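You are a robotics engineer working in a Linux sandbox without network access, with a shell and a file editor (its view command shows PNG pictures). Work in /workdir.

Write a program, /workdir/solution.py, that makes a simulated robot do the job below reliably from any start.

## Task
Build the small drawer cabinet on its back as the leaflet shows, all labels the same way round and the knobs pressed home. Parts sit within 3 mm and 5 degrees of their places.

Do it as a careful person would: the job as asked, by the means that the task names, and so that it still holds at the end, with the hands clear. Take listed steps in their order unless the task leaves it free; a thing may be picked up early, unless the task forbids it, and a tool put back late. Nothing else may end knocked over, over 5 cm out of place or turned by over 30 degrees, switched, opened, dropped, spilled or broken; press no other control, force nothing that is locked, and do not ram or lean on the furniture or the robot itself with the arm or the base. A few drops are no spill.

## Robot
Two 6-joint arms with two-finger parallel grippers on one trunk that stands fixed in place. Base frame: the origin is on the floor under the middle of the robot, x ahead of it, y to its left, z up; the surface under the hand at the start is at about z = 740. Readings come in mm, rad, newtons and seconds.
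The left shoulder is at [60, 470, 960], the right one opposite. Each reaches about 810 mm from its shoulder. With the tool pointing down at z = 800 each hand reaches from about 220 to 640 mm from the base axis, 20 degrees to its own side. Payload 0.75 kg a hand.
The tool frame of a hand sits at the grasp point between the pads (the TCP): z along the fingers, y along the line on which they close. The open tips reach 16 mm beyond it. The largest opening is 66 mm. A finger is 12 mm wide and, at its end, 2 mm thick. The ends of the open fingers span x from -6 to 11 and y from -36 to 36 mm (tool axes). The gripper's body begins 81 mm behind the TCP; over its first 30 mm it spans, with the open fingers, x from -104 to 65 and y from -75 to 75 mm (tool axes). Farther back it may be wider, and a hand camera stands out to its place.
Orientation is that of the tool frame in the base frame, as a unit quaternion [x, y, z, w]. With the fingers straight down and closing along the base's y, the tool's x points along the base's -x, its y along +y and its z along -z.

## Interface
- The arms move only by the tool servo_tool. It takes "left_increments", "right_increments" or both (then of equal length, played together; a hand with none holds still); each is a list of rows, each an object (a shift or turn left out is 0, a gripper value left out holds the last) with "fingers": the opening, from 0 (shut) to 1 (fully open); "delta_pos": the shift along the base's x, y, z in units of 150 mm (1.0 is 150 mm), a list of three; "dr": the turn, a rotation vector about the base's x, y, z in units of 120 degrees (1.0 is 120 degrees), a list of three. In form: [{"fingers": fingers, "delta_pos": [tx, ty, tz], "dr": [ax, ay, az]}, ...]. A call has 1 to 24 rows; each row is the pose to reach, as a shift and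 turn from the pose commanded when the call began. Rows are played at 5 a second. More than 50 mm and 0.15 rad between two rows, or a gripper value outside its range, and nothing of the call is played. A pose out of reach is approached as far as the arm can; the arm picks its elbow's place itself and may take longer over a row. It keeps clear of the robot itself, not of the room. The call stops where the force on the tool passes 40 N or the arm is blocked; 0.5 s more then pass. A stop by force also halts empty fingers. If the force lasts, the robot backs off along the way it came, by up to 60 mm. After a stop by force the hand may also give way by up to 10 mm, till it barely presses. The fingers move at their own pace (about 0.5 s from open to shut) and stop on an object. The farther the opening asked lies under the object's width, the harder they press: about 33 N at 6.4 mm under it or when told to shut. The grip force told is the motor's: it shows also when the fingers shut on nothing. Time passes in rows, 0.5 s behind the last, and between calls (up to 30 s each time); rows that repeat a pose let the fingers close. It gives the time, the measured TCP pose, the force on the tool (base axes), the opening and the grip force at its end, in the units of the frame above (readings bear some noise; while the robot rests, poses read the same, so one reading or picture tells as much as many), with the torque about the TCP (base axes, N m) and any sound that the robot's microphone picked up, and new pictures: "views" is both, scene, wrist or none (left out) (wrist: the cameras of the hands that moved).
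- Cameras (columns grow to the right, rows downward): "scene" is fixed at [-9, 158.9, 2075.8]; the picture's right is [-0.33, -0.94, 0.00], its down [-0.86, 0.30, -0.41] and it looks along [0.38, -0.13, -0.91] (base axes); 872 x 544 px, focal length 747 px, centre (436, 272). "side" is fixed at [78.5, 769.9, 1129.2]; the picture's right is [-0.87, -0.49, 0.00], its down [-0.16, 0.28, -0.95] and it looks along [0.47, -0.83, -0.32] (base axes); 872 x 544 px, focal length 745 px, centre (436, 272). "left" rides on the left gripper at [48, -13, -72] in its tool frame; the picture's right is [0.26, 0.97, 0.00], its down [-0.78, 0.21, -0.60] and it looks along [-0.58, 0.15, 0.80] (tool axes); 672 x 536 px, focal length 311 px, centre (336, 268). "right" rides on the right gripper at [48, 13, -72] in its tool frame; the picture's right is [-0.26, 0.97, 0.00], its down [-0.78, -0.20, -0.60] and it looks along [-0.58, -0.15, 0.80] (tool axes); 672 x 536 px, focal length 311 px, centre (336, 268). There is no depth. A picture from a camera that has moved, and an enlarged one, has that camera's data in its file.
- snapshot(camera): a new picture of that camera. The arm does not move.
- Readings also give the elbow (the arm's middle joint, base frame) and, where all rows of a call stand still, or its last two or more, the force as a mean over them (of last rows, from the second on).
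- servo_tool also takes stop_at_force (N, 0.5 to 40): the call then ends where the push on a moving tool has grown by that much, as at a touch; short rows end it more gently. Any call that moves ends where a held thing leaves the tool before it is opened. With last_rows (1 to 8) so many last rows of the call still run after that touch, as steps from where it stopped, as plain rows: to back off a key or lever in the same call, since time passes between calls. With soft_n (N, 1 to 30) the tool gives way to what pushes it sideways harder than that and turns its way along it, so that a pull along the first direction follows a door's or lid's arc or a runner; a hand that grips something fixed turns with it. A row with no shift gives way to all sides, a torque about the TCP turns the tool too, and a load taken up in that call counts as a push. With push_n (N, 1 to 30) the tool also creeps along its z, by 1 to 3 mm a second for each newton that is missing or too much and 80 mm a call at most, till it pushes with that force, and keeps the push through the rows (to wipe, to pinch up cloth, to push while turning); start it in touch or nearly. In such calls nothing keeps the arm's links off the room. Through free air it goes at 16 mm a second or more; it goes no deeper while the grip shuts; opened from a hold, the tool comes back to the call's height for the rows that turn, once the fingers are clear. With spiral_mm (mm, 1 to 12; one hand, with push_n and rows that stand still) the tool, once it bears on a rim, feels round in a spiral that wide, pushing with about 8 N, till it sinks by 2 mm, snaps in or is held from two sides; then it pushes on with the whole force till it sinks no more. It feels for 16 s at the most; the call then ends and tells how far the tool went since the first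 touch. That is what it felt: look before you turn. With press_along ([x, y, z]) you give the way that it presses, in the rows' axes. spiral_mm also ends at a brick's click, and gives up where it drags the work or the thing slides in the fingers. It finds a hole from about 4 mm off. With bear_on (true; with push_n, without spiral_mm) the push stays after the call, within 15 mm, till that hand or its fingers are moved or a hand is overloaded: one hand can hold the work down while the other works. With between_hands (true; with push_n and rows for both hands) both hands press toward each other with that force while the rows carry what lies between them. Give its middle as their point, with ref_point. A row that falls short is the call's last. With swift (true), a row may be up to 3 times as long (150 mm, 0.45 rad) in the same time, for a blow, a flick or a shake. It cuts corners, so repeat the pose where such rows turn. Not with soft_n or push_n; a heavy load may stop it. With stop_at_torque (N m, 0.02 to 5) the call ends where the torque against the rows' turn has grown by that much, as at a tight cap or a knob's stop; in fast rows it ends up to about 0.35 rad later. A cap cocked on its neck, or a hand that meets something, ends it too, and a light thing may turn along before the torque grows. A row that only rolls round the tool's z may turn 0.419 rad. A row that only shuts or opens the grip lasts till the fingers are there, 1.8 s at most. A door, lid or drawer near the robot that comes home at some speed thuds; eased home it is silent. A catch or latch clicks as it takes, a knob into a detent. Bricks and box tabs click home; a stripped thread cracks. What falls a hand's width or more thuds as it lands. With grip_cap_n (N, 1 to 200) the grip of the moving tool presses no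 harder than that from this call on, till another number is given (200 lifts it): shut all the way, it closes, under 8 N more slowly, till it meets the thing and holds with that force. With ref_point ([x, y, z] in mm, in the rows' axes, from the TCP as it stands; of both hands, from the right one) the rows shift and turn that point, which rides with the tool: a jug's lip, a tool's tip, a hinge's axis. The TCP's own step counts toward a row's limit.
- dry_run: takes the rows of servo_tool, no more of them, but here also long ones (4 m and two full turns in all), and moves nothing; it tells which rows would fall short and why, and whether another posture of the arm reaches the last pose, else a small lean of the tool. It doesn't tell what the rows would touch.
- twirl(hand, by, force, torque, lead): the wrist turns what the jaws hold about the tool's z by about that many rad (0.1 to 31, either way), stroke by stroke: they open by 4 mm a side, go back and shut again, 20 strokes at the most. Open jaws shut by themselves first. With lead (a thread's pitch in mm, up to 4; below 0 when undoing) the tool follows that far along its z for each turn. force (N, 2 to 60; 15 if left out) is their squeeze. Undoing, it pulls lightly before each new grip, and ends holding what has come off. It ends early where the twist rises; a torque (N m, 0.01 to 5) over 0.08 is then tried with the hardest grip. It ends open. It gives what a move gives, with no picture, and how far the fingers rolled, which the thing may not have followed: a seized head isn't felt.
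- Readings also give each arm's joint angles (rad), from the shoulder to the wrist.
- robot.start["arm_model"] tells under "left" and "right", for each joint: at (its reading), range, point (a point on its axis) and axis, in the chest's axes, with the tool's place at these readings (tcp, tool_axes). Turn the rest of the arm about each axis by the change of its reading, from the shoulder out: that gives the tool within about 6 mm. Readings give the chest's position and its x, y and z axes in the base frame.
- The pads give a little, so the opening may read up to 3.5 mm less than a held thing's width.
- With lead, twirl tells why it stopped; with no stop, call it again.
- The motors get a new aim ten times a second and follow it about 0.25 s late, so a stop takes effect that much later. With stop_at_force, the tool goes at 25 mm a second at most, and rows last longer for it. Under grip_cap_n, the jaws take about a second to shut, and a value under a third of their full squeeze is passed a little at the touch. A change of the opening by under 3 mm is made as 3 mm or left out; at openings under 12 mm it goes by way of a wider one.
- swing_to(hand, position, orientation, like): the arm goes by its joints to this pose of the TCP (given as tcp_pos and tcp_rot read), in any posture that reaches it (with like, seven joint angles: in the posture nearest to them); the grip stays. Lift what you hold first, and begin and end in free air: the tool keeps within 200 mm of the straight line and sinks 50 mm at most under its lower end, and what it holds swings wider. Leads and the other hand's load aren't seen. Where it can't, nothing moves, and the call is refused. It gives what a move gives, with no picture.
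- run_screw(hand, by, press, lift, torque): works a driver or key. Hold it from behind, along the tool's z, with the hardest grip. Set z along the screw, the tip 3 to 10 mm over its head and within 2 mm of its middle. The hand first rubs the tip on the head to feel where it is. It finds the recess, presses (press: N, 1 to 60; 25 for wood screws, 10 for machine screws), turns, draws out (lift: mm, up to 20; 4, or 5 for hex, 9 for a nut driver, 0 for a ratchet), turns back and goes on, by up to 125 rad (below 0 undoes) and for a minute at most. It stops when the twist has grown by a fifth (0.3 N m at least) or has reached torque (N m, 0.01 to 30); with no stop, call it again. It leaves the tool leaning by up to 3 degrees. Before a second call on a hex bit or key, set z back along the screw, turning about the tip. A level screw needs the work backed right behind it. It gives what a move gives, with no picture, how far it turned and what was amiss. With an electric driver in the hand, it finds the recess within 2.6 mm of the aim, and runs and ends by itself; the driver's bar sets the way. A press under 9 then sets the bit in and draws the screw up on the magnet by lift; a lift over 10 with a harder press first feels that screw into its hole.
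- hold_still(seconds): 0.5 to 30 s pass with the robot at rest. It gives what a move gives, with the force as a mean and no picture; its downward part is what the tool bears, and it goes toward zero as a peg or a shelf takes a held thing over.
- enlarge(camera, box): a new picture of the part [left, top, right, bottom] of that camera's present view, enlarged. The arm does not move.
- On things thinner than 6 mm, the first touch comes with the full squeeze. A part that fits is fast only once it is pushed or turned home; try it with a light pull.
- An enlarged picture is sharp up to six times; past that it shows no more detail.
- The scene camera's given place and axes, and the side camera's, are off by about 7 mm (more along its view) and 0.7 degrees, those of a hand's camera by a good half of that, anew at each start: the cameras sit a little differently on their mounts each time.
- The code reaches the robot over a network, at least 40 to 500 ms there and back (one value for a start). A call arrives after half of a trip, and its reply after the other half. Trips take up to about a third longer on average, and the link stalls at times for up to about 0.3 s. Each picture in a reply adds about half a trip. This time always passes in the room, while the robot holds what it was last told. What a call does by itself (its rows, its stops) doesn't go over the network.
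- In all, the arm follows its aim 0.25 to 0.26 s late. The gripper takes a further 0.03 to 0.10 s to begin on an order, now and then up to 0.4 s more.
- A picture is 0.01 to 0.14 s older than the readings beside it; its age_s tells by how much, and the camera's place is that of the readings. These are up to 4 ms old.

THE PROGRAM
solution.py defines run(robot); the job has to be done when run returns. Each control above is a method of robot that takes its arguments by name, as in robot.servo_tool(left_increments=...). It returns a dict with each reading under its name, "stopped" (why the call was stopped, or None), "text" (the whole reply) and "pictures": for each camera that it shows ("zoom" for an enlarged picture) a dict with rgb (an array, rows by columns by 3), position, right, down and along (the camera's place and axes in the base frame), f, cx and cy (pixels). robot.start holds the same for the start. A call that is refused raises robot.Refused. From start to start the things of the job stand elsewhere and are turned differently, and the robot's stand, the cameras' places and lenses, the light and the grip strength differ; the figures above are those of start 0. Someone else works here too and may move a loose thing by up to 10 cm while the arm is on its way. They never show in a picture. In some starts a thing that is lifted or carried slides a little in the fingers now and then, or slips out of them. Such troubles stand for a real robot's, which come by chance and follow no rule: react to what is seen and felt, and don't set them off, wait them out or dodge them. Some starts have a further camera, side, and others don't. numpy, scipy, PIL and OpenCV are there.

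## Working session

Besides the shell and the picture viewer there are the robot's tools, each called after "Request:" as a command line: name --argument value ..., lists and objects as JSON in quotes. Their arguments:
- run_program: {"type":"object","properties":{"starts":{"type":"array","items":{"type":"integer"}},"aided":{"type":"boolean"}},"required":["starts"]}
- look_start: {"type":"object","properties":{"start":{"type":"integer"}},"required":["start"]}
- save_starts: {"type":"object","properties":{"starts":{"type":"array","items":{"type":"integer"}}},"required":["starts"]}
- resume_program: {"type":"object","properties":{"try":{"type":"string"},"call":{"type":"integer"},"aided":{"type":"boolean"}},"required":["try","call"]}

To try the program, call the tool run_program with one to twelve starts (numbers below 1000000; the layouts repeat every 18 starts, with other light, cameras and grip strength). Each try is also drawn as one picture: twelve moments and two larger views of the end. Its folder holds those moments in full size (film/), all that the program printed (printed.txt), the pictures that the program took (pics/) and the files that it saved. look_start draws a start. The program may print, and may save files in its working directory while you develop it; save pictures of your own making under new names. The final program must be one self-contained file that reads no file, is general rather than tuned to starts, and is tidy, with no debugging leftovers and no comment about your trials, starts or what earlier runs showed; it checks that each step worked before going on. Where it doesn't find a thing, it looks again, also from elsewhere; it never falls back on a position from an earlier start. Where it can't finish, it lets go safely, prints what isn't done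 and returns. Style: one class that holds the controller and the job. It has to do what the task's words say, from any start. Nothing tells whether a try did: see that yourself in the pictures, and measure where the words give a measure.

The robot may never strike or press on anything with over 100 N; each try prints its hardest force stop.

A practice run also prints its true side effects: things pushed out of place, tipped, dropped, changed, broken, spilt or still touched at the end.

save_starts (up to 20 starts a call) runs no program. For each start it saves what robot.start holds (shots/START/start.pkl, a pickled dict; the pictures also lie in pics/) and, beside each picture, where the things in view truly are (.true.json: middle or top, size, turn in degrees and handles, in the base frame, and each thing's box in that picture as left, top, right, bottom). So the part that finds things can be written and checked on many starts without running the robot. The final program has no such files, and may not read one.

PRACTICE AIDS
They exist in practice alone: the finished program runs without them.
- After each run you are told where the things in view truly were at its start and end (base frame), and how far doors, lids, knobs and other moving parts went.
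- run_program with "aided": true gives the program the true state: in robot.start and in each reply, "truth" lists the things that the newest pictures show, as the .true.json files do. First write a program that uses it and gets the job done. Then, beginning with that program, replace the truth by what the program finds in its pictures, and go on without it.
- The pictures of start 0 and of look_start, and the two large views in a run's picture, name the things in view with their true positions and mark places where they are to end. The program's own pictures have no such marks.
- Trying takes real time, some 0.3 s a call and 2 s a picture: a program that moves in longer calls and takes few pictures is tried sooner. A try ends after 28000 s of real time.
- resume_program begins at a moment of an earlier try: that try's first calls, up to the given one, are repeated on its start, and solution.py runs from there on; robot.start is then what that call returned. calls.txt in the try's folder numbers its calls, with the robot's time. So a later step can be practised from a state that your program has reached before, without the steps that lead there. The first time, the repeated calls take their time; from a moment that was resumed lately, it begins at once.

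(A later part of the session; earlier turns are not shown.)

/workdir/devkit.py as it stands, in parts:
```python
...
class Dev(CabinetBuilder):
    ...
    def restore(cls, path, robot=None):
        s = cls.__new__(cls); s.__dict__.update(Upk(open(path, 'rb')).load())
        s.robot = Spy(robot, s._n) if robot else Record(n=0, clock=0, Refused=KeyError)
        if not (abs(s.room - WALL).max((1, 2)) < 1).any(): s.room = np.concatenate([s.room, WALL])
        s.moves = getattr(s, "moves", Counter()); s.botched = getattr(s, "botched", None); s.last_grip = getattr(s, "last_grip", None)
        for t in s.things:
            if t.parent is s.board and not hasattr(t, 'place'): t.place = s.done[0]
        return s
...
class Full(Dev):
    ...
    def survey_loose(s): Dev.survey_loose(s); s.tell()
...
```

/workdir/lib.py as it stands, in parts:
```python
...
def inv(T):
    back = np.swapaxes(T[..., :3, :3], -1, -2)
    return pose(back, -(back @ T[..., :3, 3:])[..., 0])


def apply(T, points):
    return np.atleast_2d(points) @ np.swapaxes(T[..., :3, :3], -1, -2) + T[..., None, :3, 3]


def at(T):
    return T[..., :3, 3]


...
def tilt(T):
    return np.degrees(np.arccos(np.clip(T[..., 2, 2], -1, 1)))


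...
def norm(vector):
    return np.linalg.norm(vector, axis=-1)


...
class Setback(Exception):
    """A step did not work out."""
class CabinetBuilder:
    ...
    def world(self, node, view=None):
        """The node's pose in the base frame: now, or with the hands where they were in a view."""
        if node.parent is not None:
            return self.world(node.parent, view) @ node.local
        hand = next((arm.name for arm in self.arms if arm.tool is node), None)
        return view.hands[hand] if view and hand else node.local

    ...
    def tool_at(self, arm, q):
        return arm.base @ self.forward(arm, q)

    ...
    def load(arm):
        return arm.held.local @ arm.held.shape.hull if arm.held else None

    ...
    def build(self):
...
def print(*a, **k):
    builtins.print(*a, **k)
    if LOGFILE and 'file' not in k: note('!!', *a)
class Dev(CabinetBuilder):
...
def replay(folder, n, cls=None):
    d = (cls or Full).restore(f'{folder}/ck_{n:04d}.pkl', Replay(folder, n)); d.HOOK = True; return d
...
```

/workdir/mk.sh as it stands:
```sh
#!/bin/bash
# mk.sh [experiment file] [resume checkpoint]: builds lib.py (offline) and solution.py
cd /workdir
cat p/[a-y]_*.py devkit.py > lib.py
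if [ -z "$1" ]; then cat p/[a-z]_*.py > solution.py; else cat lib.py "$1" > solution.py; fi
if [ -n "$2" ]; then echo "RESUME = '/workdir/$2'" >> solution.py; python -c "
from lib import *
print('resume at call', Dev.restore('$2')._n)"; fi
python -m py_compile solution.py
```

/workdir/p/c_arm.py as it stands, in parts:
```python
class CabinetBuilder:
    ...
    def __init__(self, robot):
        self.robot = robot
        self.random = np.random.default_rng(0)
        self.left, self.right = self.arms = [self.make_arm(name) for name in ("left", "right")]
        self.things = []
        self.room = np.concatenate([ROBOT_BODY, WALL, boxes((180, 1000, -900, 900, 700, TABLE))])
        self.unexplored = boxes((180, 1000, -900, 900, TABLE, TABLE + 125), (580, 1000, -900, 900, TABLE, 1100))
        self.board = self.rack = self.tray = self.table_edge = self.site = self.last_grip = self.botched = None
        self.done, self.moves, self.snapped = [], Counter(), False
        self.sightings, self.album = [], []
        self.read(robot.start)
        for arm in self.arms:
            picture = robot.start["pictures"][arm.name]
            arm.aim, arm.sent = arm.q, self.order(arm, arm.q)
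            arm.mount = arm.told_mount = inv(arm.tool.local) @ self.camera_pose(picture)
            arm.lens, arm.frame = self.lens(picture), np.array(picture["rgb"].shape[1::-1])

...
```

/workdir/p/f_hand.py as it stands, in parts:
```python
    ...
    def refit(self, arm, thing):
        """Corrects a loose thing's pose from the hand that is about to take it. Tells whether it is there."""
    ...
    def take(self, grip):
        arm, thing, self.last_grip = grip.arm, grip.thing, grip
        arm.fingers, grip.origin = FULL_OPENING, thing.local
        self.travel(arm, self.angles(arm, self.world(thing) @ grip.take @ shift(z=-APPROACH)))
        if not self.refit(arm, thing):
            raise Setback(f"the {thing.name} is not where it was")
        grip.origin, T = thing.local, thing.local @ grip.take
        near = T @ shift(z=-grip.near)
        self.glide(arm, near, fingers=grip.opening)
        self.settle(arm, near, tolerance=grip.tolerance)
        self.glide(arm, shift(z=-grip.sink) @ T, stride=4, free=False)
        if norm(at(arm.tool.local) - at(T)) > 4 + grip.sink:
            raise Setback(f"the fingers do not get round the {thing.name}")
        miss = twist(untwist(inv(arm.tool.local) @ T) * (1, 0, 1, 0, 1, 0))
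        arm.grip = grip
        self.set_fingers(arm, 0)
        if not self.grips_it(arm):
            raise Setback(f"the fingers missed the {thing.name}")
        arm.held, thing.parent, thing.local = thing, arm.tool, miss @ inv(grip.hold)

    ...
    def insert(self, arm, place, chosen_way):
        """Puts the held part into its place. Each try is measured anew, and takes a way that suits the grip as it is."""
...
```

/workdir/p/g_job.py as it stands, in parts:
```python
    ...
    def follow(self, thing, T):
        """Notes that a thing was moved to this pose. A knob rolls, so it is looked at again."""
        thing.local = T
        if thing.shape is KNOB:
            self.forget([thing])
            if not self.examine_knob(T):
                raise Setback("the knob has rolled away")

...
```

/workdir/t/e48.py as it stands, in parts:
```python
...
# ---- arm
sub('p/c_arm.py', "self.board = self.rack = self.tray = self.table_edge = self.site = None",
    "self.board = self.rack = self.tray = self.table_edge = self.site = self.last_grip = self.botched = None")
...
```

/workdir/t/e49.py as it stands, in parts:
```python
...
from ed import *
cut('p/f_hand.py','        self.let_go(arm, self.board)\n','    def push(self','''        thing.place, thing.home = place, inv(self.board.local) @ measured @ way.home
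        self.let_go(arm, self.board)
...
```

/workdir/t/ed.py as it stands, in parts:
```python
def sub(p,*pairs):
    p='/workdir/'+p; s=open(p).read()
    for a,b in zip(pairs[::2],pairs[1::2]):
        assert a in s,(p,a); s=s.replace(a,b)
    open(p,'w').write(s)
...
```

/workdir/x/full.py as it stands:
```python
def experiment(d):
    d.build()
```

```bash
cd /workdir && cat p/d_see.py p/a_geom.py
```

```text
    # ------------------------------------------------------------------------ pictures

    @staticmethod
    def camera_pose(picture):
        axes = np.column_stack([picture["right"], picture["down"], picture["along"]])
        return pose(spin(unspin(axes)), picture["position"])

    @staticmethod
    def lens(picture):
        return np.array([[picture["f"], 0, picture["cx"] - 0.5], [0, picture["f"], picture["cy"] - 0.5], [0, 0, 1]])

    @staticmethod
    def project(lens, camera, points):
        rays = apply(inv(camera), points) @ lens.T
        return rays[..., :2] / np.maximum(rays[..., 2:], 1.0)

    def shoot(self, arm, points=None):
        """A view from the arm's camera, enlarged around these points if any are given."""
        share = 1.0
        if points is not None:
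            pixels = np.clip(self.project(arm.lens, arm.tool.local @ arm.mount, points), 0, arm.frame)
            share = max(((np.ptp(pixels, axis=0) + 30) / arm.frame).max(), 0.25)
        if share < 0.85:
            size = arm.frame * share
            corner = np.clip((pixels.min(0) + pixels.max(0) - size) / 2, 0, arm.frame - size)
            box = np.r_[corner, corner + size].astype(int).tolist()
            picture = self.robot.enlarge(camera=arm.name, box=box)["pictures"]["zoom"]
        else:
            picture = self.robot.snapshot(camera=arm.name)["pictures"][arm.name]
        told = self.inverse(arm, self.camera_pose(picture) @ inv(arm.told_mount))
        arm.q = told + arm.offsets
        arm.tool.local = self.tool_at(arm, arm.q)
        lens = self.lens(picture)
        zoom = lens[0, 0] / arm.lens[0, 0]
        rgb = np.asarray(picture["rgb"], np.uint8)
        arms = [np.delete(self.arm_boxes(arm, arm.q), -4, 0), self.arm_boxes(self.other(arm), self.other(arm).q)]
        return self.node(arm.tool.local @ arm.mount, arm=arm, rgb=rgb, lens=lens, zoom=zoom, told=told,
                         hands={a.name: a.tool.local for a in self.arms},
                         smooth=cv2.GaussianBlur(rgb.astype(np.float32), (0, 0), 0.7),
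                         screens=grown(np.concatenate(arms), 1.0))

    def look(self, arm, points, azimuths=range(0, 360, 30), elevations=(55, 70, 85), distances=(220, 280),
             cost=None, share=0.8):
        """Takes the hand's camera to where it sees most of these points, and returns its view."""
        centre = (points.min(0) + points.max(0)) / 2
        azimuth, elevation, distance, roll = grid(azimuths, elevations, distances, range(0, 360, 20))
        cameras = (flat(*centre, azimuth) @ turn(Y, 90 - elevation) @ shift(z=distance)
                   @ turn(X, 180) @ turn(Z, roll) @ turn(X, -19))
        qs = self.angles(arm, cameras @ inv(arm.mount))
        pixels = self.project(arm.lens, cameras, points)
        framed = ((pixels > 12) & (pixels < arm.frame - 12)).all(-1)
        costs = (abs(qs - arm.q) * (1, 1, 1, 0.5, 0.5, 0.25)).sum(1) if cost is None else cost(qs, cameras)
        costs = costs + 3 * (1 - framed.mean(1)) - 0.5 * self.ease(arm, qs)
        options = np.nonzero((self.ease(arm, qs) > 0.05) & (framed.mean(1) >= share))[0]
        options = options[np.argsort(costs[options])]
        solid = [self.world(t) @ t.shape.solid for t in self.things]
        solid.append(self.arm_boxes(self.other(arm), self.other(arm).q))
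        ranked = []
        for some in np.array_split(options, len(options) // 50 + 1):
            if len(ranked) >= 25 or not len(some):
                break
            for k in some[self.clearance(arm, qs[some]) > 20]:
                screens = np.concatenate(solid + [np.delete(self.arm_boxes(arm, qs[k]), -4, 0)])
                seen = (framed[k] & ~hidden(at(cameras[k]), points, screens)).mean()
                if seen >= share:
                    ranked.append((costs[k] - 3 * seen, k))
        for _, k in sorted(ranked)[:3]:
            path = self.route(arm, qs[k])
            if path is not None:
                self.travel(arm, qs[k], path)
                return self.shoot(arm)
        return None

    # ------------------------------------------------------------------------ fitting edges

    def edge_samples(self, view, thing, screens, width):
        """Searches the picture across each visible bit of the thing's edges."""
        camera, shape, T = self.world(view), thing.shape, self.world(thing, view)
        shape = knob_outline(at(inv(T) @ camera)) if shape is KNOB else shape
        points = apply(T, shape.points)
        pixels = self.project(view.lens, camera, points)
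        keep = np.nonzero(((pixels > 3) & (pixels < np.array(view.rgb.shape[1::-1]) - 4)).all(1))[0]
        keep = keep[~hidden(at(camera), points[keep], screens)]
        if not len(keep):
            return None
        points, pixels = points[keep], pixels[keep]
        along, bright = (self.project(view.lens, camera, points + 0.1 * d[keep] @ T[:3, :3].T) - pixels
                         for d in (shape.along, shape.bright))
        along /= norm(along)[:, None] + 1e-12
        across = along[:, ::-1] * (1, -1)
        sign = np.sign((bright * across).sum(1))[:, None]
        steps = np.arange(-width - 1, width + 2)
        profile = 0
        for aside in (-1.5, 0, 1.5):
            line = (pixels[:, None] + steps[:, None] * across[:, None] + aside * along[:, None]).astype(np.float32)
            profile = profile + cv2.remap(view.smooth, line, None, cv2.INTER_LINEAR, borderMode=cv2.BORDER_REPLICATE)
        slope = (profile[:, 2:] - profile[:, :-2]) / 6
        slope = np.where(sign != 0, np.maximum(slope.mean(2) * sign, 0), np.sqrt((slope ** 2).mean(2)))
        before, after = np.roll(slope, 1, 1), np.roll(slope, -1, 1)
        peak = (slope >= before) & (slope > after) & (slope > 2.5)
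        peak[:, [0, -1]] = False
        place = steps[1:-1] + peak * 0.5 * (before - after) / np.minimum(before - 2 * slope + after, -1e-6)
        index = np.arange(2 * width + 1)
        lower = np.maximum.accumulate(np.where(peak, index, -999), 1)
        upper = np.minimum.accumulate(np.where(peak, index, 999)[:, ::-1], 1)[:, ::-1]
        nearest = np.clip(np.where(index - lower <= upper - index, lower, upper), 0, 2 * width)
        local = apply(inv(camera), points)
        pull = np.c_[across, -(across * local[:, :2]).sum(1) / local[:, 2]] * view.lens[0, 0] / local[:, 2:]
        return Record(view=view, thing=thing, index=keep, points=points, pull=pull @ camera[:3, :3].T,
                      place=np.take_along_axis(place, nearest, 1),
                      weight=np.take_along_axis(peak * slope / (slope + 10), nearest, 1))

    def fit(self, views, things, free, rounds=NEAR, hiding=None):
        """Moves the free nodes, given with their freedoms, until the things' edges match the views.

        Leaves in each thing the share of its visible edges that match, and returns the information matrix.
        """
        priors = [node.local for node, _ in free]
        sigma = np.concatenate([s for _, s in free])
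        stiffness = np.diag(sigma ** -2.0)
        everything = {id(t): t for t in [*(self.things if hiding is None else hiding), *things]}.values()
        for thing in things:
            thing.match, thing.shown = 0.0, 0
        for width, guesses, spread, tolerances in rounds:
            found = []
            for view in views:
                screens = np.concatenate([self.world(t, view) @ t.shape.solid for t in everything] + [view.screens])
                found += [s for s in (self.edge_samples(view, t, screens, width) for t in things) if s]
            if not found:
                return stiffness
            J = np.vstack([np.hstack([
                (self.rides_on(s.thing, node) - self.rides_on(s.view, node))
                * np.hstack([s.pull @ T[:3, :3], np.cross(s.points - at(T), s.pull) @ T[:3, :3]])
                for node, T in ((n, self.world(n, s.view)) for n, _ in free)]) for s in found])
            place, weight = np.vstack([s.place for s in found]), np.vstack([s.weight for s in found])
            prior = np.concatenate([untwist(inv(node.local) @ p) for (node, _), p in zip(free, priors)])
            x = self.random.normal(size=(guesses, len(sigma))) * sigma * spread * (np.arange(guesses) > 0)[:, None]
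            for tolerance in tolerances + (None,):
                moved = x @ J.T
                cell = np.arange(len(J)), np.clip(np.rint(moved).astype(int) + width, 0, 2 * width)
                miss, strength = place[cell] - moved, weight[cell]
                if tolerance:
                    w = strength * np.maximum(0, 1 - (miss / tolerance) ** 2) ** 2 / (tolerance ** 2 / 4 + 0.25)
                    information = np.array([(J.T * row) @ J for row in w]) + stiffness
                    x = x + np.linalg.solve(information, ((w * miss) @ J + (prior - x) @ stiffness)[..., None])[..., 0]
            agreement = strength * np.maximum(0, 1 - (miss / tolerances[-1]) ** 2)
            best = (agreement.sum(1) - 0.5 * (((x - prior) / sigma) ** 2).sum(1)).argmax()
            for (node, _), six in zip(free, x[best].reshape(-1, 6)):
                node.local = node.local @ twist(six)
        owners = np.concatenate([[id(s.thing)] * len(s.points) for s in found])
        for thing in things:
            hits = agreement[best][owners == id(thing)] > 0.1
            thing.match, thing.shown = hits.sum() / max(len(hits), 1), len(hits)
        return information[best]

    def best_fit(self, views, thing, starts, enough):
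        """Fits a thing from one start after the other (pose, freedom, rounds) till it matches well; keeps the best."""
        trials = []
        for thing.local, free, rounds in starts:
            self.fit(views, [thing], [(thing, free)], rounds)
            trials.append((thing.match, thing.local))
            if thing.match > enough:
                break
        thing.match, thing.local = max(trials, key=lambda trial: trial[0])

    # ------------------------------------------------------------------------ searching

    def veiled(self, view, image, screens):
        """The image with what these boxes cover marked as unknown."""
        height, width = image.shape[:2]
        v, u = grid(np.arange(0, height, 4) + 1.5, np.arange(0, width, 4) + 1.5)
        camera = self.world(view)
        far = apply(camera, 900 * np.c_[u, v, np.ones(len(u))] @ np.linalg.inv(view.lens).T)
        mask = hidden(at(camera), far, screens).reshape(-(-height // 4), -1).repeat(4, 0).repeat(4, 1)
        mask = cv2.dilate(mask[:height, :width].astype(np.uint8), np.ones((5, 5), np.uint8))
        return np.where(mask, np.nan, image).astype(np.float32)

    def brightness(self, view, blur):
        red = cv2.GaussianBlur(view.smooth[..., 0], (0, 0), blur * view.zoom)
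        return self.veiled(view, 2.5 * np.log(red + 10), view.screens)

    @staticmethod
    def hues(view):
        red, green, blue = np.log(np.moveaxis(view.smooth, -1, 0) + 5)
        return np.dstack([red - green, blue - green, green])

    def tinted(self, views, name, things=(), blur=1.0):
        """For each view, where it shows this colour (0 to 1). What the robot or these things cover is unknown."""
        images = []
        for view in views:
            hues = self.hues(view) - view.arm.table_hue
            inside = [(np.minimum(hues - bounds[::2], bounds[1::2] - hues) / (0.06, 0.06, 0.15)).min(-1)
                      for bounds in np.array(TINTS[name], np.float32)]
            image = cv2.GaussianBlur(np.clip(np.max(inside, 0) + 0.5, 0, 1), (0, 0), blur)
            covers = [self.world(t, view) @ t.shape.hull for t in things]
            images.append(self.veiled(view, image, np.concatenate([view.screens] + covers)))
        return images

    def share(self, views, images, points):
        """For each point, the images' mean value, drawn toward zero where few views show it."""
        poses = pose(place=points)
        values = np.array([self.lookup(view, image, poses, np.zeros((1, 3)))[:, 0] for view, image in zip(views, images)])
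        return np.nansum(values, 0) / (np.isfinite(values).sum(0) + 0.5)

    def lookup(self, view, image, poses, points):
        """The image's values where the points of each pose appear."""
        if len(poses) > 8000:
            return np.vstack([self.lookup(view, image, poses[k:k + 8000], points) for k in range(0, len(poses), 8000)])
        cameras = (view.lens @ (inv(self.world(view)) @ poses)[:, :3]).astype(np.float32)
        rays = (cameras.reshape(-1, 4) @ np.c_[points, np.ones(len(points))].T.astype(np.float32))
        rays = rays.reshape(len(poses), 3, -1)
        depth = np.maximum(rays[:, 2], 1)
        return cv2.remap(image, rays[:, 0] / depth, rays[:, 1] / depth, cv2.INTER_NEAREST, borderValue=np.nan)

    def contrast(self, views, images, poses, pairs):
        """For each pose, how much brighter the first point of each pair is than the second (-1 to 1)."""
        total = np.zeros(len(poses))
        for view, image in zip(views, images):
            values = self.lookup(view, image, poses, pairs.reshape(-1, 3))
            total += np.nansum(np.clip(values[:, ::2] - values[:, 1::2], -1, 1), 1)
        return total / len(pairs) / len(views)

    def climb(self, score, T, sigma, rounds=7, count=200):
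        """Improves a pose by random steps that shrink."""
        for k in range(rounds):
            steps = self.random.normal(size=(count, 6)) * sigma * 0.7 ** k
            steps[0] = 0
            values = score(T @ twist(steps))
            T = T @ twist(steps[values.argmax()])
        return T, values.max()

    def peaks(self, score, poses, sigma, wanted, **options):
        """The best few distinct poses, improved, with their scores, best first."""
        values, found = score(poses), []
        for _ in range(wanted):
            best = poses[values.argmax()]
            values[(norm(at(poses) - at(best)) < 25) & (norm((poses - best)[:, :3, 0]) < 0.4)] = -np.inf
            found.append(self.climb(score, best, sigma, **options))
        return sorted(found, key=lambda f: -f[1])

"""Builds the small drawer cabinet on its back with two arms and their hand cameras.

Lengths are in mm. A pose is a 4 x 4 matrix, and a box is the matrix that maps the cube
[-1, 1]^3 onto it. Most helpers take whole stacks of them.
"""
from collections import Counter
from itertools import product
from types import SimpleNamespace as Record

import cv2
import numpy as np
from scipy.optimize import least_squares, linear_sum_assignment
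from scipy.spatial.transform import Rotation

X, Y, Z = np.eye(3)
CUBE = np.array([(x, y, z) for x in (-1, 1) for y in (-1, 1) for z in (-1, 1)], float)
NO_BOXES, SPECK = np.zeros((0, 4, 4)), np.eye(4)[None]


# ---------------------------------------------------------------------------- geometry

def pose(axes=np.eye(3), place=np.zeros(3)):
    T = np.zeros(np.broadcast_shapes(np.shape(axes)[:-2], np.shape(place)[:-1]) + (4, 4))
    T[..., :3, :3], T[..., :3, 3], T[..., 3, 3] = axes, place, 1
    return T


def spin(vector):
    vector = np.asarray(vector, float)
    return Rotation.from_rotvec(vector.reshape(-1, 3)).as_matrix().reshape(vector.shape + (3,))


def unspin(axes):
    return Rotation.from_matrix(axes.reshape(-1, 3, 3)).as_rotvec().reshape(axes.shape[:-1])


def shift(x=0, y=0, z=0):
    return pose(place=np.stack(np.broadcast_arrays(x, y, z), -1))


def turn(axis, degrees):
    return pose(spin(np.radians(degrees)[..., None] * axis))


def flat(x, y, z, degrees):
    return shift(x, y, z) @ turn(Z, degrees)


def twist(six):
    return pose(spin(six[..., 3:]), six[..., :3])


def untwist(T):
    return np.concatenate([T[..., :3, 3], unspin(T[..., :3, :3])], -1)


def inv(T):
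    back = np.swapaxes(T[..., :3, :3], -1, -2)
    return pose(back, -(back @ T[..., :3, 3:])[..., 0])


def apply(T, points):
    return np.atleast_2d(points) @ np.swapaxes(T[..., :3, :3], -1, -2) + T[..., None, :3, 3]


def at(T):
    return T[..., :3, 3]


def heading(vector):
    return np.degrees(np.arctan2(vector[..., 1], vector[..., 0]))


def tilt(T):
    return np.degrees(np.arccos(np.clip(T[..., 2, 2], -1, 1)))


def wrap(degrees, period=360):
    return (degrees + period / 2) % period - period / 2


def norm(vector):
    return np.linalg.norm(vector, axis=-1)


def grid(*ranges):
    return [a.ravel() for a in np.meshgrid(*ranges, indexing="ij")]


def between(A, B, share):
    """The poses at these shares of the straight way from A to B."""
    share = np.asarray(share, float)[..., None]
    return pose(A[:3, :3] @ spin(share * unspin(A[:3, :3].T @ B[:3, :3])), at(A) + share * (at(B) - at(A)))


def boxes(*spans):
    """Boxes from rows of x0, x1, y0, y1, z0, z1."""
    spans = np.reshape(spans, (-1, 3, 2)).astype(float)
    return pose(np.eye(3) * np.ptp(spans, axis=2)[:, None] / 2, spans.mean(2))


def grown(some, margin):
    some = some.copy()
    some[..., :3, :3] *= 1 + margin / np.linalg.norm(some[..., :3, :3], axis=-2, keepdims=True)
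    return some


def gap(movers, others, far=40.0):
    """For each stack of boxes in movers, its least distance from the others (separating axes)."""
    if len(movers) > 250:
        return np.concatenate([gap(movers[k:k + 250], others, far) for k in range(0, len(movers), 250)])
    out = np.full(len(movers), far)
    a, b = np.linalg.norm(movers[..., :3, :3], axis=-2), np.linalg.norm(others[:, :3, :3], axis=-2)
    axes = others[:, :3, :3] / b[:, None]
    offsets = np.einsum("pnmi,mij->pnmj", at(movers)[:, :, None] - at(others), axes, optimize=True)
    p, n, m = np.nonzero(norm(np.maximum(abs(offsets) - b, 0)) - norm(a)[..., None] < far)
    a, b, t = a[p, n], b[m], offsets[p, n, m]
    R = np.swapaxes(axes[m], 1, 2) @ (movers[p, n, :3, :3] / a[:, None])
    S, i, j = abs(R), [1, 2, 0], [2, 0, 1]
    faces = abs(t) - b - (S * a[:, None]).sum(2)
    own_faces = abs((R * t[..., None]).sum(1)) - a - (S * b[..., None]).sum(1)
    crossed = (abs(t[:, j, None] * R[:, i] - t[:, i, None] * R[:, j]) - 0.05
               - b[:, i, None] * S[:, j] - b[:, j, None] * S[:, i]
               - a[:, None, i] * S[..., j] - a[:, None, j] * S[..., i]) / np.sqrt(np.maximum(1 - R * R, 1e-6))
    np.minimum.at(out, p, np.hstack([faces, own_faces, crossed.reshape(-1, 9)]).max(1))
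    return out


def hidden(eye, points, screens):
    """Which points lie in or behind any of the boxes, seen from the eye."""
    back = np.linalg.inv(screens)
    origin = apply(back, eye[None]).astype(np.float32)
    rays = ((points - eye) @ np.swapaxes(back[:, :3, :3], 1, 2) + 1e-9).astype(np.float32)
    middle, half = -origin / rays, 1 / abs(rays)
    enter, leave = (middle - half).max(2), (middle + half).min(2)
    return ((enter < leave) & (enter > 0) & (enter < 1)).any(0)
```

```bash
cd /workdir && cat t/ed.py && cat t/sim.py && grep -n "latch_in False" runs/04[6-9]*/log.txt runs/05*/log.txt; cat t/simall.sh
```

```text
def sub(p,*pairs):
    p='/workdir/'+p; s=open(p).read()
    for a,b in zip(pairs[::2],pairs[1::2]):
        assert a in s,(p,a); s=s.replace(a,b)
    open(p,'w').write(s)
def cut(p,start,end,new):
    p='/workdir/'+p; s=open(p).read(); i=s.index(start); j=s.index(end,i) if end else len(s)
    open(p,'w').write(s[:i]+new+s[j:])
import sys; sys.path.insert(0,'/workdir')
from tr import *
def tb(d):
    d.persist(d.place_board)
    for places in CARCASS[:2], CARCASS[2:4], CARCASS[4:5], CARCASS[5:6], CARCASS[6:], CELLS, HOLES:
        try:
            while not d.mount_one(places): pass
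        except Setback: traceback.print_exc(limit=-4); d.checkpoint('simfail'); return
class Sim(Dev):
    def play(s,arm,path,fingers=None,**k):
        arm.q=arm.aim=path[-1]; arm.sent=s.order(arm,arm.q); arm.tool.local=s.tool_at(arm,arm.q); arm.in_step=True
        if fingers is not None: arm.fingers=fingers
        arm.opening=arm.fingers if arm.fingers>0 else arm.grip.width
    def resync(s,arm): arm.in_step=True
    def shoot(s,*a): return Record(local=np.eye(4),parent=None)
    def refit(s,*a): return True
    def fit(s,*a,**k): pass
    def find_cabinet(s,*a): pass
    def fit_held(s,v,t): t.match=1
    def misplacement(s,v,t): t.local=t.home; return 0
    def locate_board(s): s.board.local=flat(*at(s.board.local)[:2],TABLE,heading(s.board.local[:3,0]))
    def survey_loose(s): pass
    def press(s,spot,f,k,*a):
        arm,T=s.poise(spot,k); s.glide(arm,T); s.snapped=True; s.lift(arm,42); print(f'P{arm.name[0]}{180-tilt(T):.0f}',end=' '); return arm
    def watch_knob(s,arm,view,drawer): arm.held.match=1; return s.board.local
    def loaded(s,arm,poses,*a): return poses
    def views_of(s,arm,points,count,**o):
        v,c=Dev.views_of(s,arm,points,count,**o)
        if len(v)<2: print(f'<{len(v)} views>',end=' ')
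        return v,c
    def take(s,g):
        lean=np.degrees(np.arccos(np.clip(-(s.world(g.thing)@g.take)[2,2],-1,1)))
        print(f"{g.thing.name[:6].strip()}{'' if hasattr(g,'place') else '*'}:{g.arm.name[0]}{g.merit:.1f}/{lean:.0f}",end=' '); Dev.take(s,g)
    def set_down(s,arm,T): print(f'->({T[0,3]:.0f},{T[1,3]:.0f})',end=' '); Dev.set_down(s,arm,T)
for n in (map(int,sys.argv[1:]) if len(sys.argv)>1 else STARTS):
    d=Sim.__new__(Sim); d.__dict__.update(Upk(open(f'/workdir/t/site{n}.pkl','rb')).load()); d.robot=Record(n=0,clock=0,truth=None,Refused=KeyError); d.botched=d.last_grip=None; t0=time.time()
    d.room=np.concatenate([d.room,WALL]); d.moves=Counter(); d.site=d.choose_site()
    for a in d.arms: a.grip=None
    for k in d.loose('knob'):
        for c,az in ((374.3,-160.6),119),((299.4,-237),-172),((298.6,-303.6),-178):
            if tilt(k.local)>8 and norm(at(k.local)[:2]-c)<16 and n in (2,5,15): T=flat(0,0,TABLE,az)@knob_resting(120); k.local=shift(*(c-apply(T,12*Z)[0,:2]))@T
    print(n,at(d.site)[:2].round(),round(heading(d.site[:3,0])),f'{time.time()-t0:.0f}s',end=' ')
    Sim.calibrate=Sim.survey=lambda s:True
    d.build() if not os.environ.get("TB") else tb(d); print(f'{time.time()-t0:.0f}s',flush=True)
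import resource; print('MB',resource.getrusage(resource.RUSAGE_SELF).ru_maxrss//1024)
runs/046_start11/log.txt:30:[173 t=508]   latch_in False [ 0.8  3.5  9.7  0.4 -0.9  0.6]
runs/046_start32/log.txt:32:[202 t=571]   latch_in False [-0.4  2.2  8.  -0.1 -0.9  0.9]
runs/046_start32/log.txt:34:[224 t=634]   latch_in False [ 0.7  4.3  9.7  0.5 -0.9  0.9]
runs/046_start7/log.txt:37:[196 t=533]   latch_in False [-0.8  4.   7.5  0.2 -0.7  0.9]
runs/046_start7/log.txt:39:[217 t=597]   latch_in False [-1.7  3.6  8.6  0.2 -0.2  1. ]
runs/048_start18/log.txt:37:[207 t=544]   latch_in False [ 1.5  4.2  7.4  0.9 -0.7 -0.2]
runs/048_start25/log.txt:52:[292 t=777]   latch_in False [ 1.  -4.2  6.8 -0.4  0.2 -0.4]
runs/048_start27/log.txt:30:[176 t=465]   latch_in False [-0.1  3.9  8.5  0.4 -0.7  0.8]
runs/051_start19/log.txt:56:[292 t=816]   latch_in False [-0.4 -3.5  9.  -0.5 -0.5 -0.8]
runs/051_start28/log.txt:36:[203 t=527]   latch_in False [ 0.   2.7  9.4 -0.1 -0.8  0.7]
runs/051_start28/log.txt:55:[299 t=775]   latch_in False [-1.7  4.6  7.6  0.6 -0.4 -0.3]
runs/051_start28/log.txt:57:[322 t=836]   latch_in False [-1.6  2.7  7.1  0.4 -0.2 -0.3]
cd /workdir; ./mk.sh x/full.py
timeout 1500 python t/sim.py 0 1 2 4 5 6 7 8 > t/simA.txt 2>&1 & timeout 1500 python t/sim.py 9 10 11 12 13 14 15 16 17 > t/simB.txt 2>&1; wait; cat t/simA.txt t/simB.txt | uniq | cut -c1-700
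```

```bash
cd /workdir && cat > /tmp/e1.py <<'EOF'
import sys; sys.path.insert(0,'/workdir/t')
from ed import *
sub('p/f_hand.py','''        if not self.refit(arm, thing):
            raise Setback(f"the {thing.name} is not where it was")
''','''        if not self.refit(arm, thing):
            # What a new search has found at the same spot is there, though this view shows it badly.
            before, self.doubted = self.doubted, at(thing.local)
            if norm(before - self.doubted) > 5:
                raise Setback(f"the {thing.name} is not where it was")
''')
sub('p/c_arm.py','self.done, self.moves, self.snapped = [], Counter(), False','self.done, self.moves, self.snapped, self.doubted = [], Counter(), False, np.zeros(3)')
sub('devkit.py','s.moves = getattr(s, "moves", Counter());','s.doubted = getattr(s, "doubted", np.zeros(3)); s.moves = getattr(s, "moves", Counter());')
sub('t/sim.py','    def survey_loose(s): pass\n','    def survey_loose(s): pass\n    def follow(s,t,T): t.local=T\n')
EOF
python /tmp/e1.py; ./mk.sh x/full.py; grep -h "latch_in True" runs/04[6-9]*/log.txt runs/05*/log.txt | sed 's/.*latch_in//' | head -70; cat tr.py | head -60
```

```text
 True [ 1.7 -0.4  0.6 -0.1 -0.2 -0.2]
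 True [ 1.1  0.4  0.4  0.  -0.4  0.1]
 True [-0.6  0.9  0.3  0.5 -0.2 -0.1]
 True [-0.9  0.3  1.1 -0.1 -0.1 -0.4]
 True [ 0.6  0.   0.2  0.1 -0.2 -0.1]
 True [ 0.2  1.2 -0.1  0.1 -0.  -0. ]
 True [-0.2  0.1  2.1 -0.  -0.2  0. ]
 True [ 1.5 -0.9  2.7  0.1  0.6  0.2]
 True [ 3.6 -0.9  1.1 -0.1 -0.2  0.1]
 True [ 0.4 -0.4  0.6  0.1 -0.  -0.3]
 True [-1.6 -0.3  0.4  0.   0.1  0. ]
 True [-1.3 -0.5  0.5 -0.1  0.4 -0.1]
 True [ 0.1  0.4  0.2 -0.   0.1 -0. ]
 True [ 1.4  0.1  1.2  0.  -0.4  0.1]
 True [ 0.5 -0.5  0.4 -0.2  0.1 -0.2]
 True [-0.2  0.8  0.2  0.1  0.1 -0.1]
 True [ 0.5  0.8  0.3 -0.1 -0.   0.1]
 True [ 0.   1.2  0.6 -0.2  0.1  0.1]
 True [ 0.2 -0.2  2.8  0.2  0.1 -0. ]
 True [ 0.1 -1.5  0.7  0.1 -0.1  0. ]
 True [ 4.4 -2.7  0.5 -0.2 -0.1  0.3]
 True [ 0.9  0.6  0.9 -0.  -0.1 -0.1]
 True [-0.7  0.2  1.1 -0.2  0.1 -0.4]
 True [ 0.1  0.7  1.3  0.1 -0.1 -0.1]
 True [-1.   0.1  1.3 -0.1  0.1 -0.2]
 True [ 0.6  0.2  1.4  0.  -0.3 -0.2]
 True [-0.6 -0.6  1.  -0.3  0.2 -0.1]
 True [ 1.2 -0.1 -0.1  0.1  0.1 -0.3]
 True [ 1.4  0.5  0.4  0.  -0.2 -0.2]
 True [-0.1  0.5  0.8  0.2 -0.2  0. ]
 True [ 0.4 -0.2  0.   0.  -0.4  0.1]
 True [ 0.3 -0.1  0.2 -0.1 -0.1  0.2]
 True [ 0.4  0.3  0.3 -0.1  0.1  0. ]
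 True [-0.7 -0.3  0.2 -0.2  0.  -0. ]
 True [-0.8 -0.3  0.5  0.3  0.2  0.1]
 True [ 0.6 -0.6  0.8 -0.2  0.2  0.1]
 True [ 1.3 -0.1  1.8 -0.1 -0.1  0.2]
 True [ 0.2  1.1  0.5  0.3 -0.2  0.1]
 True [-0.2  0.2  0.3  0.2 -0.2  0. ]
 True [ 0.5  0.5  0.3 -0.1 -0.   0. ]
 True [-0.5 -0.5  0.4 -0.   0.1  0.1]
 True [ 1.2  0.   0.5  0.2 -0.2 -0. ]
 True [ 0.4  0.9  0.1  0.1  0.1 -0.1]
 True [-0.9 -1.   0.4 -0.  -0.  -0.3]
 True [ 0.2 -0.6  0.8 -0.2 -0.3  0. ]
 True [-0.1  0.3  0.5 -0.  -0.  -0. ]
 True [-1.4 -0.1  0.2 -0.1 -0.2  0.1]
 True [ 1.2  0.6  0.7  0.2  0.1 -0.1]
 True [-0.2  0.8  0.4  0.2  0.1  0.3]
 True [ 0.5 -0.5  0.1 -0.2 -0.1  0. ]
 True [ 0.4 -0.7  1.2  0.2 -0.3 -0.1]
 True [ 1.3  0.4  0.3 -0.1 -0.2 -0.2]
 True [ 0.8  0.2  0.6 -0.2 -0.1 -0.1]
from lib import *
import json
def truth(n):
    T={}
    for f in glob.glob(f'/workdir/shots/{n%18}/pics/*.true.json'):
        for t in json.load(open(f))['things']: T[(t['name'],tuple(t['centre']))]=t
    return list(T.values())
def load(n):
    d=Dev.restore(glob.glob(f'/workdir/runs/01[56]_start{n}/ck_survey.pkl')[0]); d.V={k:[unstrip(v) for v in vs] for k,vs in d._x.items()}; d._x=None
    for k,vs in d.V.items():
        for i,v in enumerate(vs): v.arm=d.left if k=='left' or k=='cal' and abs(at(d.tool_at(d.left,v.told+d.left.offsets)@d.left.mount)-at(v.local)).max()<1 else d.right; v.hands={a.name:a.tool.local for a in d.arms}
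    for a in d.arms: d.learn_table_colour(a,[v for v in d.V['cal'] if v.arm is a])
    d.off=at(d.board.local)-[t for t in truth(n) if 'board' in t['name']][0]['centre']; d.off[2]=0
    return d
STARTS=[0,1,2,4,6,8,10,12,13,14,15,17]
def load2(n):
    d=load(n); d.things=d.things[:1]
    K={'rack':RACK,'side':SIDE,'plain panel':PLAIN,'slotted panel':SLOTTED,'upright':UPRIGHT,'leaflet':LEAFLET,'tray':TRAY,'drawer':DRAWER}
    for name,kind,T in pickle.load(open(f'/workdir/t/things{n}.pkl','rb'))[1:]: d.add_thing(name,WIDE_DRAWER if name=='wide' else K[kind],T)
    return d
```

```bash
cd /workdir && cat > t/lat.py <<'EOF'
import sys; sys.path.insert(0,'/workdir')
from lib import *
class L(Full):
    def say(s,*a): pass
    def latch_in(s,arm,way,board):
        s.H=(arm,way,board); s.rows=[]
        r=Dev.latch_in(s,arm,way,board); s.H=None
        print(arm.held.name,'OK' if r else 'FAIL','lean',(180-tilt(arm.tool.local)).round(),'grip x',at(inv(arm.held.local)).round(), 'home',at(way.home).round())
        print('\n'.join(s.rows)); s.count+=1
        if s.count>=s.want: raise EOFError
        return r
    def read(s,reply):
        Dev.read(s,reply)
        if getattr(s,'H',None):
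            arm,way,board=s.H; home=board@way.home
            P0=inv(way.home)@way.poses[2]; sx=np.sign(P0[0,3]); sy=-np.sign(P0[1,3])
            def ab(T):
                e=apply(inv(home)@T,np.array([[sx*93.5,0,0],[-sx*93.5,0,0]])); return np.array([e[0,1]*sy,e[1,1]*sy,e[:,0].mean()*sx,e[0,2],e[1,2]]).round(1)
            s.rows.append(f"  {s.robot.n} aim {ab(s.tool_at(arm,arm.aim)@arm.held.local)} is {ab(s.world(arm.held))} F {np.array(reply[arm.name+'_contact_force'])}")
        return reply
f,n,want=sys.argv[1],int(sys.argv[2]),int(sys.argv[3])
folder='/workdir/runs/'+f
ck=max(int(os.path.basename(c)[3:7]) for c in glob.glob(folder+'/ck_0*.pkl') if int(os.path.basename(c)[3:7])<n)
d=replay(folder,ck,L); d.count=0; d.want=want
try: d.build()
except EOFError: pass
EOF
python t/lat.py 051_start28 203 2; python t/lat.py 051_start28 299 3
```

```text
plain panel FAIL lean 46.0 grip x [-24.  -0.  74.] home [ 0. 81. 12.]
  195 aim [  3. -61.  -0.  94.  94.] is [  3.7 -60.3  -1.2  93.6  93.7] F [ 0.9 -0.7  2.8]
  196 aim [  3. -61.  -0.  94.  94.] is [  2.4 -61.6  -0.   92.9  93.2] F [-5.3  5.4 -0.6]
  197 aim [  3. -61.  -0.  74.  74.] is [  2.6 -61.4  -0.4  73.9  74.4] F [-1.   1.7  1.1]
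  198 aim [-0. -8.  0. 74. 74.] is [ 0.6 -7.9 -0.9 74.8 74.8] F [-10.    8.8  -0.8]
  199 aim [-0. -0.  0. 74. 74.] is [-0.5  2.3 -0.3 74.2 74.9] F [ 0.6 -1.4 -1.3]
  200 aim [-0. -0.  0. 74. 74.] is [ 2.1 -1.5 -0.6 76.7 76.2] F [ 1.5 -0.7 -0.9]
  201 aim [-0. -0.  0. 74. 74.] is [ 0.6  0.5 -0.6 75.4 75.4] F [-10.5  10.   -0.2]
  202 aim [-0. -0.  0. 74. 74.] is [ 0.8  0.8 -1.9 74.8 75.1] F [ 7.8 -5.6 -2.5]
  203 aim [ 0.   0.  -0.  -1.5 -1.5] is [ 3.9  1.5  0.  10.7  8.2] F [-6.9  7.3  9.7]
[205] STOPPED stopped in row 10 (left hand): the force on the tool passed its limit at 40 N (the readings are from after the stop); the commanded pose is now the measured one
Setback: the left arm was stopped: stopped in row 10 (left hand): the force on the tool passed its limit at 40 N (the readings are from after the stop); the commanded pose is now the measured one.
plain panel OK lean 45.0 grip x [-24.  -0.  75.] home [ 0. 81. 12.]
  223 aim [  3. -61.  -0.  94.  94.] is [  1.3 -62.3   0.5  95.   95.3] F [ 1.4 -0.1  2.9]
  224 aim [  3. -61.  -0.  94.  94.] is [  4.  -60.3   0.3  95.1  94.3] F [-0.9  0.6  1.1]
  225 aim [  3. -61.   0.  74.  74.] is [  2.4 -61.4  -0.5  73.6  73.2] F [1.7 0.  2.2]
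  226 aim [-0. -8. -0. 74. 74.] is [ 0.3 -8.6 -0.6 72.  72.7] F [-9.7  7.5 -0.6]
  227 aim [-0. -0.  0. 74. 74.] is [-1.2  2.8 -0.5 74.3 75. ] F [-9.9  8.3 -1.9]
  228 aim [-0. -0.  0. 74. 74.] is [ 2.1 -1.5 -2.9 72.2 72.9] F [ 5.8 -3.9 -1.5]
  229 aim [-0. -0.  0. 74. 74.] is [ 0.5  0.5 -1.1 71.6 72.1] F [-10.6   8.   -0.3]
  230 aim [-0. -0.  0. 74. 74.] is [ 1.3  0.5 -2.8 72.2 73.5] F [ 9.5 -8.  -2.8]
  231 aim [-0.  -0.  -0.  -1.5 -1.5] is [ 0.3  0.4 -0.1  0.5  0.5] F [0.3 0.7 5.3]
plain panel FAIL lean 10.0 grip x [-1. -0. 74.] home [  0. -27.  12.]
  290 aim [ 20. -44.   0.  94.  94.] is [ 21.3 -43.2   1.   95.4  95.7] F [-4.5  7.5 -0.7]
  291 aim [ 20. -44.   0.  94.  94.] is [ 19.8 -43.9  -0.7  93.9  93.7] F [-5.4  9.5 -2.3]
  292 aim [ 20. -44.   0.  74.  74.] is [ 20.  -44.2  -0.6  75.7  75.2] F [ 0.2 -1.2  2.2]
  293 aim [ 0. -8. -0. 74. 74.] is [ -1.  -41.2   3.3  75.   75.9] F [ 1.4 -2.7 -1.1]
  294 aim [ 0. -8. -0. 74. 74.] is [ -3.5 -13.3   2.3  74.8  74.4] F [  7.4 -11.1  -0.6]
  295 aim [ 0.  0.  0. 74. 74.] is [-1.3  0.1  0.6 75.2 75.9] F [-2.1  2.6 -2.1]
  296 aim [ 0.  0.  0. 74. 74.] is [ 1.4 -2.6 -0.7 71.8 71.4] F [  7.3 -11.5  -0.9]
  297 aim [ 0.  0.  0. 74. 74.] is [-0.3 -1.3 -0.7 73.7 74.4] F [-6.9 10.1 -1.7]
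  298 aim [ 0.  0.  0. 74. 74.] is [-1.3 -0.7  0.2 75.6 75.1] F [ 6.4 -9.8 -1.1]
  299 aim [ 0.   0.  -0.  -1.5 -1.5] is [-5.2 -4.1  1.7  7.1  8.2] F [ 0.6  2.7 13. ]
plain panel FAIL lean 10.0 grip x [-3.  0. 74.] home [  0. -27.  12.]
  313 aim [ 20. -44.   0.  94.  94.] is [ 19.6 -44.8   1.4  92.4  91.6] F [  8.1 -12.    0.3]
  314 aim [ 20. -44.   0.  94.  94.] is [ 20.8 -43.7   0.4  92.6  92. ] F [-0.3 -0.9 -4.1]
  315 aim [ 20. -44.  -0.  74.  74.] is [ 20.8 -43.2  -0.6  75.8  75.7] F [ 1.3 -0.6  1.7]
  316 aim [ 0. -8.  0. 74. 74.] is [  0.8 -39.2   2.8  75.   75.5] F [ 1.5 -1.  -0.6]
  317 aim [ 0. -8.  0. 74. 74.] is [ -2.7 -12.1   1.4  73.7  74. ] F [  7.1 -11.1  -0.4]
  318 aim [-0. -0.  0. 74. 74.] is [-0.9  1.4  1.  74.5 74.8] F [ 2.9 -3.7 -1.3]
  319 aim [-0. -0.  0. 74. 74.] is [ 0.7 -1.5 -1.6 73.3 73.1] F [ 5.2 -6.1 -3.2]
  320 aim [-0. -0.  0. 74. 74.] is [ 0.7 -0.4  0.1 74.  74.3] F [-2.8  3.2  0.7]
  321 aim [-0. -0.  0. 74. 74.] is [-0.5 -0.3  0.9 73.8 75. ] F [  7.6 -11.1  -0.4]
  322 aim [-0.  -0.  -0.  -1.5 -1.5] is [-3.2 -2.1  1.6  6.8  7.5] F [-4.1  8.6 11.6]
plain panel OK lean 11.0 grip x [-5. -0. 73.] home [  0. -27.  12.]
  336 aim [ 20. -44.   0.  94.  94.] is [ 19.8 -44.7  -0.1  96.1  96.6] F [  6.3 -11.6  -0.5]
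  337 aim [ 20. -44.  -0.  74.  74.] is [ 20.  -44.3   0.   75.2  76. ] F [ 0.5 -1.7  1.5]
  338 aim [ 0. -8.  0. 74. 74.] is [ -0.2 -40.7   2.9  75.1  75. ] F [ 3.9 -5.6 -1.7]
  339 aim [ 0. -8.  0. 74. 74.] is [-0.2 -8.7 -0.6 75.1 75.6] F [  6.8 -10.7  -1.5]
  340 aim [ 0.  0. -0. 74. 74.] is [ 0.1  4.3 -0.1 77.7 77.7] F [-3.5  5.8 -2.6]
  341 aim [ 0.  0. -0. 74. 74.] is [ 1.1 -1.6 -0.9 72.8 72.1] F [  6.2 -10.7  -1.4]
  342 aim [ 0.  0. -0. 74. 74.] is [ 0.  -0.5 -0.1 74.5 74.8] F [-4.6  8.1 -1.6]
  343 aim [ 0.  0. -0. 74. 74.] is [-1.3 -0.4 -0.9 75.8 76.4] F [  7.7 -11.1  -1.4]
  344 aim [-0.  -0.  -0.  -1.5 -1.5] is [-0.8 -0.5 -1.2  0.8  0.5] F [ 1.3 -1.4  3.8]
```

```bash
cd /workdir && cat t/mkck.py && ls runs/051_start28/*.pkl && sed -n 30,62p runs/051_start28/log.txt && python - <<'EOF'
import pickle
log=pickle.load(open('/workdir/runs/051_start28/log.pkl','rb'))
for e in log:
    if e['n'] in (286,287,288) and e.get('r',{}).get('truth'):
        t=e['r']['truth']; print(type(t)); print(str(t)[:1500]); break
EOF
```

```text
"""mkck.py run from_ck method nth: replays from a checkpoint and saves one at the nth call of this method."""
import sys; sys.path.insert(0,'/workdir')
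import lib
from lib import *
run,n,meth=sys.argv[1],int(sys.argv[2]),sys.argv[3]; nth=int(sys.argv[4]) if len(sys.argv)>4 else 1
d=replay('/workdir/runs/'+run,n); c=[0]; orig=getattr(Full,meth)
def hook(s,*a,**k):
    c[0]+=1
    if c[0]==nth:
        os.chdir('/workdir/runs/'+run); del s.HOOK; s.checkpoint(f'{s.robot.n:04d}x',args=a); print('saved',s.robot.n); sys.exit()
    return orig(s,*a,**k)
setattr(Full,meth,hook)
d.build()
runs/051_start28/ck_0047.pkl
runs/051_start28/ck_0078.pkl
runs/051_start28/ck_0096.pkl
runs/051_start28/ck_0113.pkl
runs/051_start28/ck_0144.pkl
runs/051_start28/ck_0176.pkl
runs/051_start28/ck_0205.pkl
runs/051_start28/ck_0235.pkl
runs/051_start28/ck_0268.pkl
runs/051_start28/ck_0348.pkl
runs/051_start28/ck_0382.pkl
runs/051_start28/ck_0415.pkl
runs/051_start28/ck_0442.pkl
runs/051_start28/ck_0473.pkl
runs/051_start28/ck_0487.pkl
runs/051_start28/ck_0524.pkl
runs/051_start28/ck_0538.pkl
runs/051_start28/ck_0570.pkl
runs/051_start28/ck_0572.pkl
runs/051_start28/ck_0592.pkl
runs/051_start28/ck_0616.pkl
runs/051_start28/ck_0657.pkl
runs/051_start28/ck_0705.pkl
runs/051_start28/ck_0744.pkl
runs/051_start28/ck_0807.pkl
runs/051_start28/ck_0847.pkl
runs/051_start28/log.pkl
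[176 t=451]   misplaced 1.0 0.98 144 [ 0.2 -0.1 -0.9  0.1 -0.1 -0.1]
[176 t=451] CK 2 done
[176 t=451] take plain panel left merit -0.1 lean 45 [523. 110. 748.] for [ 0. 81. 12.]
[179 t=462]   refit plain panel True 0.88 [ 0.6 -0.2 -0.3  0.  -0.  -0.1]
[182 t=468]   taken: open 5.0 moved [ 3.  -0.6  0.6 -0.2 -0.5 -0.2]
[193 t=489]   watch: board [ 2.6 -1.1  0.1 -0.1  0.   0.6] held [-1.9  0.6  0.8  0.4  0.1  0.2] 0.8 816
[203 t=527]   latch_in False [ 0.   2.7  9.4 -0.1 -0.8  0.7]
[205] STOPPED stopped in row 10 (left hand): the force on the tool passed its limit at 40 N (the readings are from after the stop); the commanded pose is now the measured one
!! Setback: the left arm was stopped: stopped in row 10 (left hand): the force on the tool passed its limit at 40 N (the readings are from after the stop); the commanded pose is now the measured one.
[205 t=533] CK RECOVER
[221 t=561]   watch: board [-0.7 -0.6 -0.7 -0.1  0.  -0.2] held [ 0.1 -0.1 -0.1 -0.2 -0.4 -0.1] 0.99 772
[231 t=599]   latch_in True [-0.1  0.3  0.5 -0.  -0.  -0. ]
[235 t=606]   misplaced 1.1 0.96 148 [-0.1  0.4 -0.2 -0.   0.4 -0.2]
[235 t=606] CK 3 done
[235 t=606] take plain panel left merit 2.2 lean 5 [526. 326. 748.] for [  0. -81.  12.]
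[237 t=612]   refit plain panel True 0.99 [ 1.  -0.1 -0.9 -0.   0.  -0.1]
[241 t=619]   taken: open 5.0 moved [ 0.8  0.  -1.2  0.1  0.1  0.1]
[253 t=644]   watch: board [-0.5  0.3  0.5 -0.  -0.   0.1] held [-0.5  0.1  1.4 -0.1 -0.4 -0.2] 0.99 649
[264 t=683]   latch_in True [-1.4 -0.1  0.2 -0.1 -0.2  0.1]
[268 t=689]   misplaced 2.4 0.96 134 [ 0.5 -0.3 -2.  -0.  -0.2  0.1]
[268 t=689] CK 4 done
[268 t=689] take plain panel left merit 1.7 lean 10 [525. 218. 748.] for [  0. -27.  12.]
[271 t=699]   refit plain panel True 0.99 [-0.7  0.3 -1.1 -0.1 -0.  -0.1]
[275 t=706]   taken: open 5.0 moved [-0.8  0.4 -1.2 -0.2 -0.  -0.1]
[288 t=736]   watch: board [ 3.1  0.6 -0.5  0.   0.   0.3] held [-2.8  0.9  0.   0.4 -0.5  0.5] 0.8 707
[299 t=775]   latch_in False [-1.7  4.6  7.6  0.6 -0.4 -0.3]
[311 t=797]   watch: board [ 2.  -1.1  0.2 -0.   0.   0.4] held [ 2.1 -0.7  0.2 -0.2  0.5 -0.2] 0.81 752
[322 t=836]   latch_in False [-1.6  2.7  7.1  0.4 -0.2 -0.3]
[334 t=860]   watch: board [-5.  -2.2 -0.1 -0.  -0.1  0.4] held [ 0.1  0.5  0.7 -0.   0.8 -0.2] 0.83 717
[344 t=897]   latch_in True [ 1.2  0.6  0.7  0.2  0.1 -0.1]
[348 t=903]   misplaced 1.7 0.97 143 [-0.4  0.3 -1.1  0.1  0.3 -0.1]
[348 t=903] CK 5 done
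[348 t=903] take slotted panel left merit 2.0 lean 15 [524. 182. 748.] for [ 0. 27. 12.]
<class 'list'>
[{'name': 'grooved back board', 'centre': [362.0, -16.0, 746.0], 'size': [222.0, 198.0, 12.0], 'yaw': -109.0, 'tilt': 0, 'foot_top_z': [740.0, 752.0]}, {'name': 'housed side panel', 'centre': [330.0, -109.0, 792.0], 'size': [178.0, 9.0, 96.0], 'yaw': -19.0, 'tilt': 3, 'foot_top_z': [744.0, 840.0]}, {'name': 'housed side panel', 'centre': [394.0, 74.0, 792.0], 'size': [178.0, 9.0, 96.0], 'yaw': 161.0, 'tilt': 0, 'foot_top_z': [744.0, 840.0]}, {'name': 'slotted panel', 'centre': [520.0, 189.0, 792.0], 'size': [187.0, 6.0, 88.0], 'yaw': 0.0, 'tilt': 0, 'foot_top_z': [748.0, 836.0]}, {'name': 'short upright', 'centre': [520.0, 261.0, 792.0], 'size': [101.0, 6.0, 88.0], 'yaw': 0.0, 'tilt': 0, 'foot_top_z': [748.0, 836.0]}, {'name': 'plain panel', 'centre': [286.0, 10.0, 796.0], 'size': [187.0, 6.0, 88.0], 'yaw': 71.0, 'tilt': 0, 'foot_top_z': [752.0, 840.0]}, {'name': 'plain panel', 'centre': [349.0, -9.0, 894.0], 'size': [187.0, 6.0, 88.0], 'yaw': -89.0, 'tilt': 0, 'foot_top_z': [850.0, 938.0]}, {'name': 'plain panel', 'centre': [439.0, -43.0, 796.0], 'size': [187.0, 6.0, 88.0], 'yaw': -109.0, 'tilt': 0, 'foot_top_z': [752.0, 840.0]}, {'name': 'red drawer box', 'centre': [596.0, -361.0, 796.0], 'size': [87.0, 47.0, 88.0], 'yaw': -2.0, 'tilt': 0, 'foot_top_z': [752.0, 840.0]}, {'name': 'yellow drawer box', 'centre': [470.0, -278.0, 795.0], 'size': [87.0, 47.0, 88.0], 'yaw': -23.0, 'tilt': 90, 'foot_top_z': [752.0, 839.0]}, {'name': 'green drawer box', 'centre': [474.0, -356.0, 796
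```

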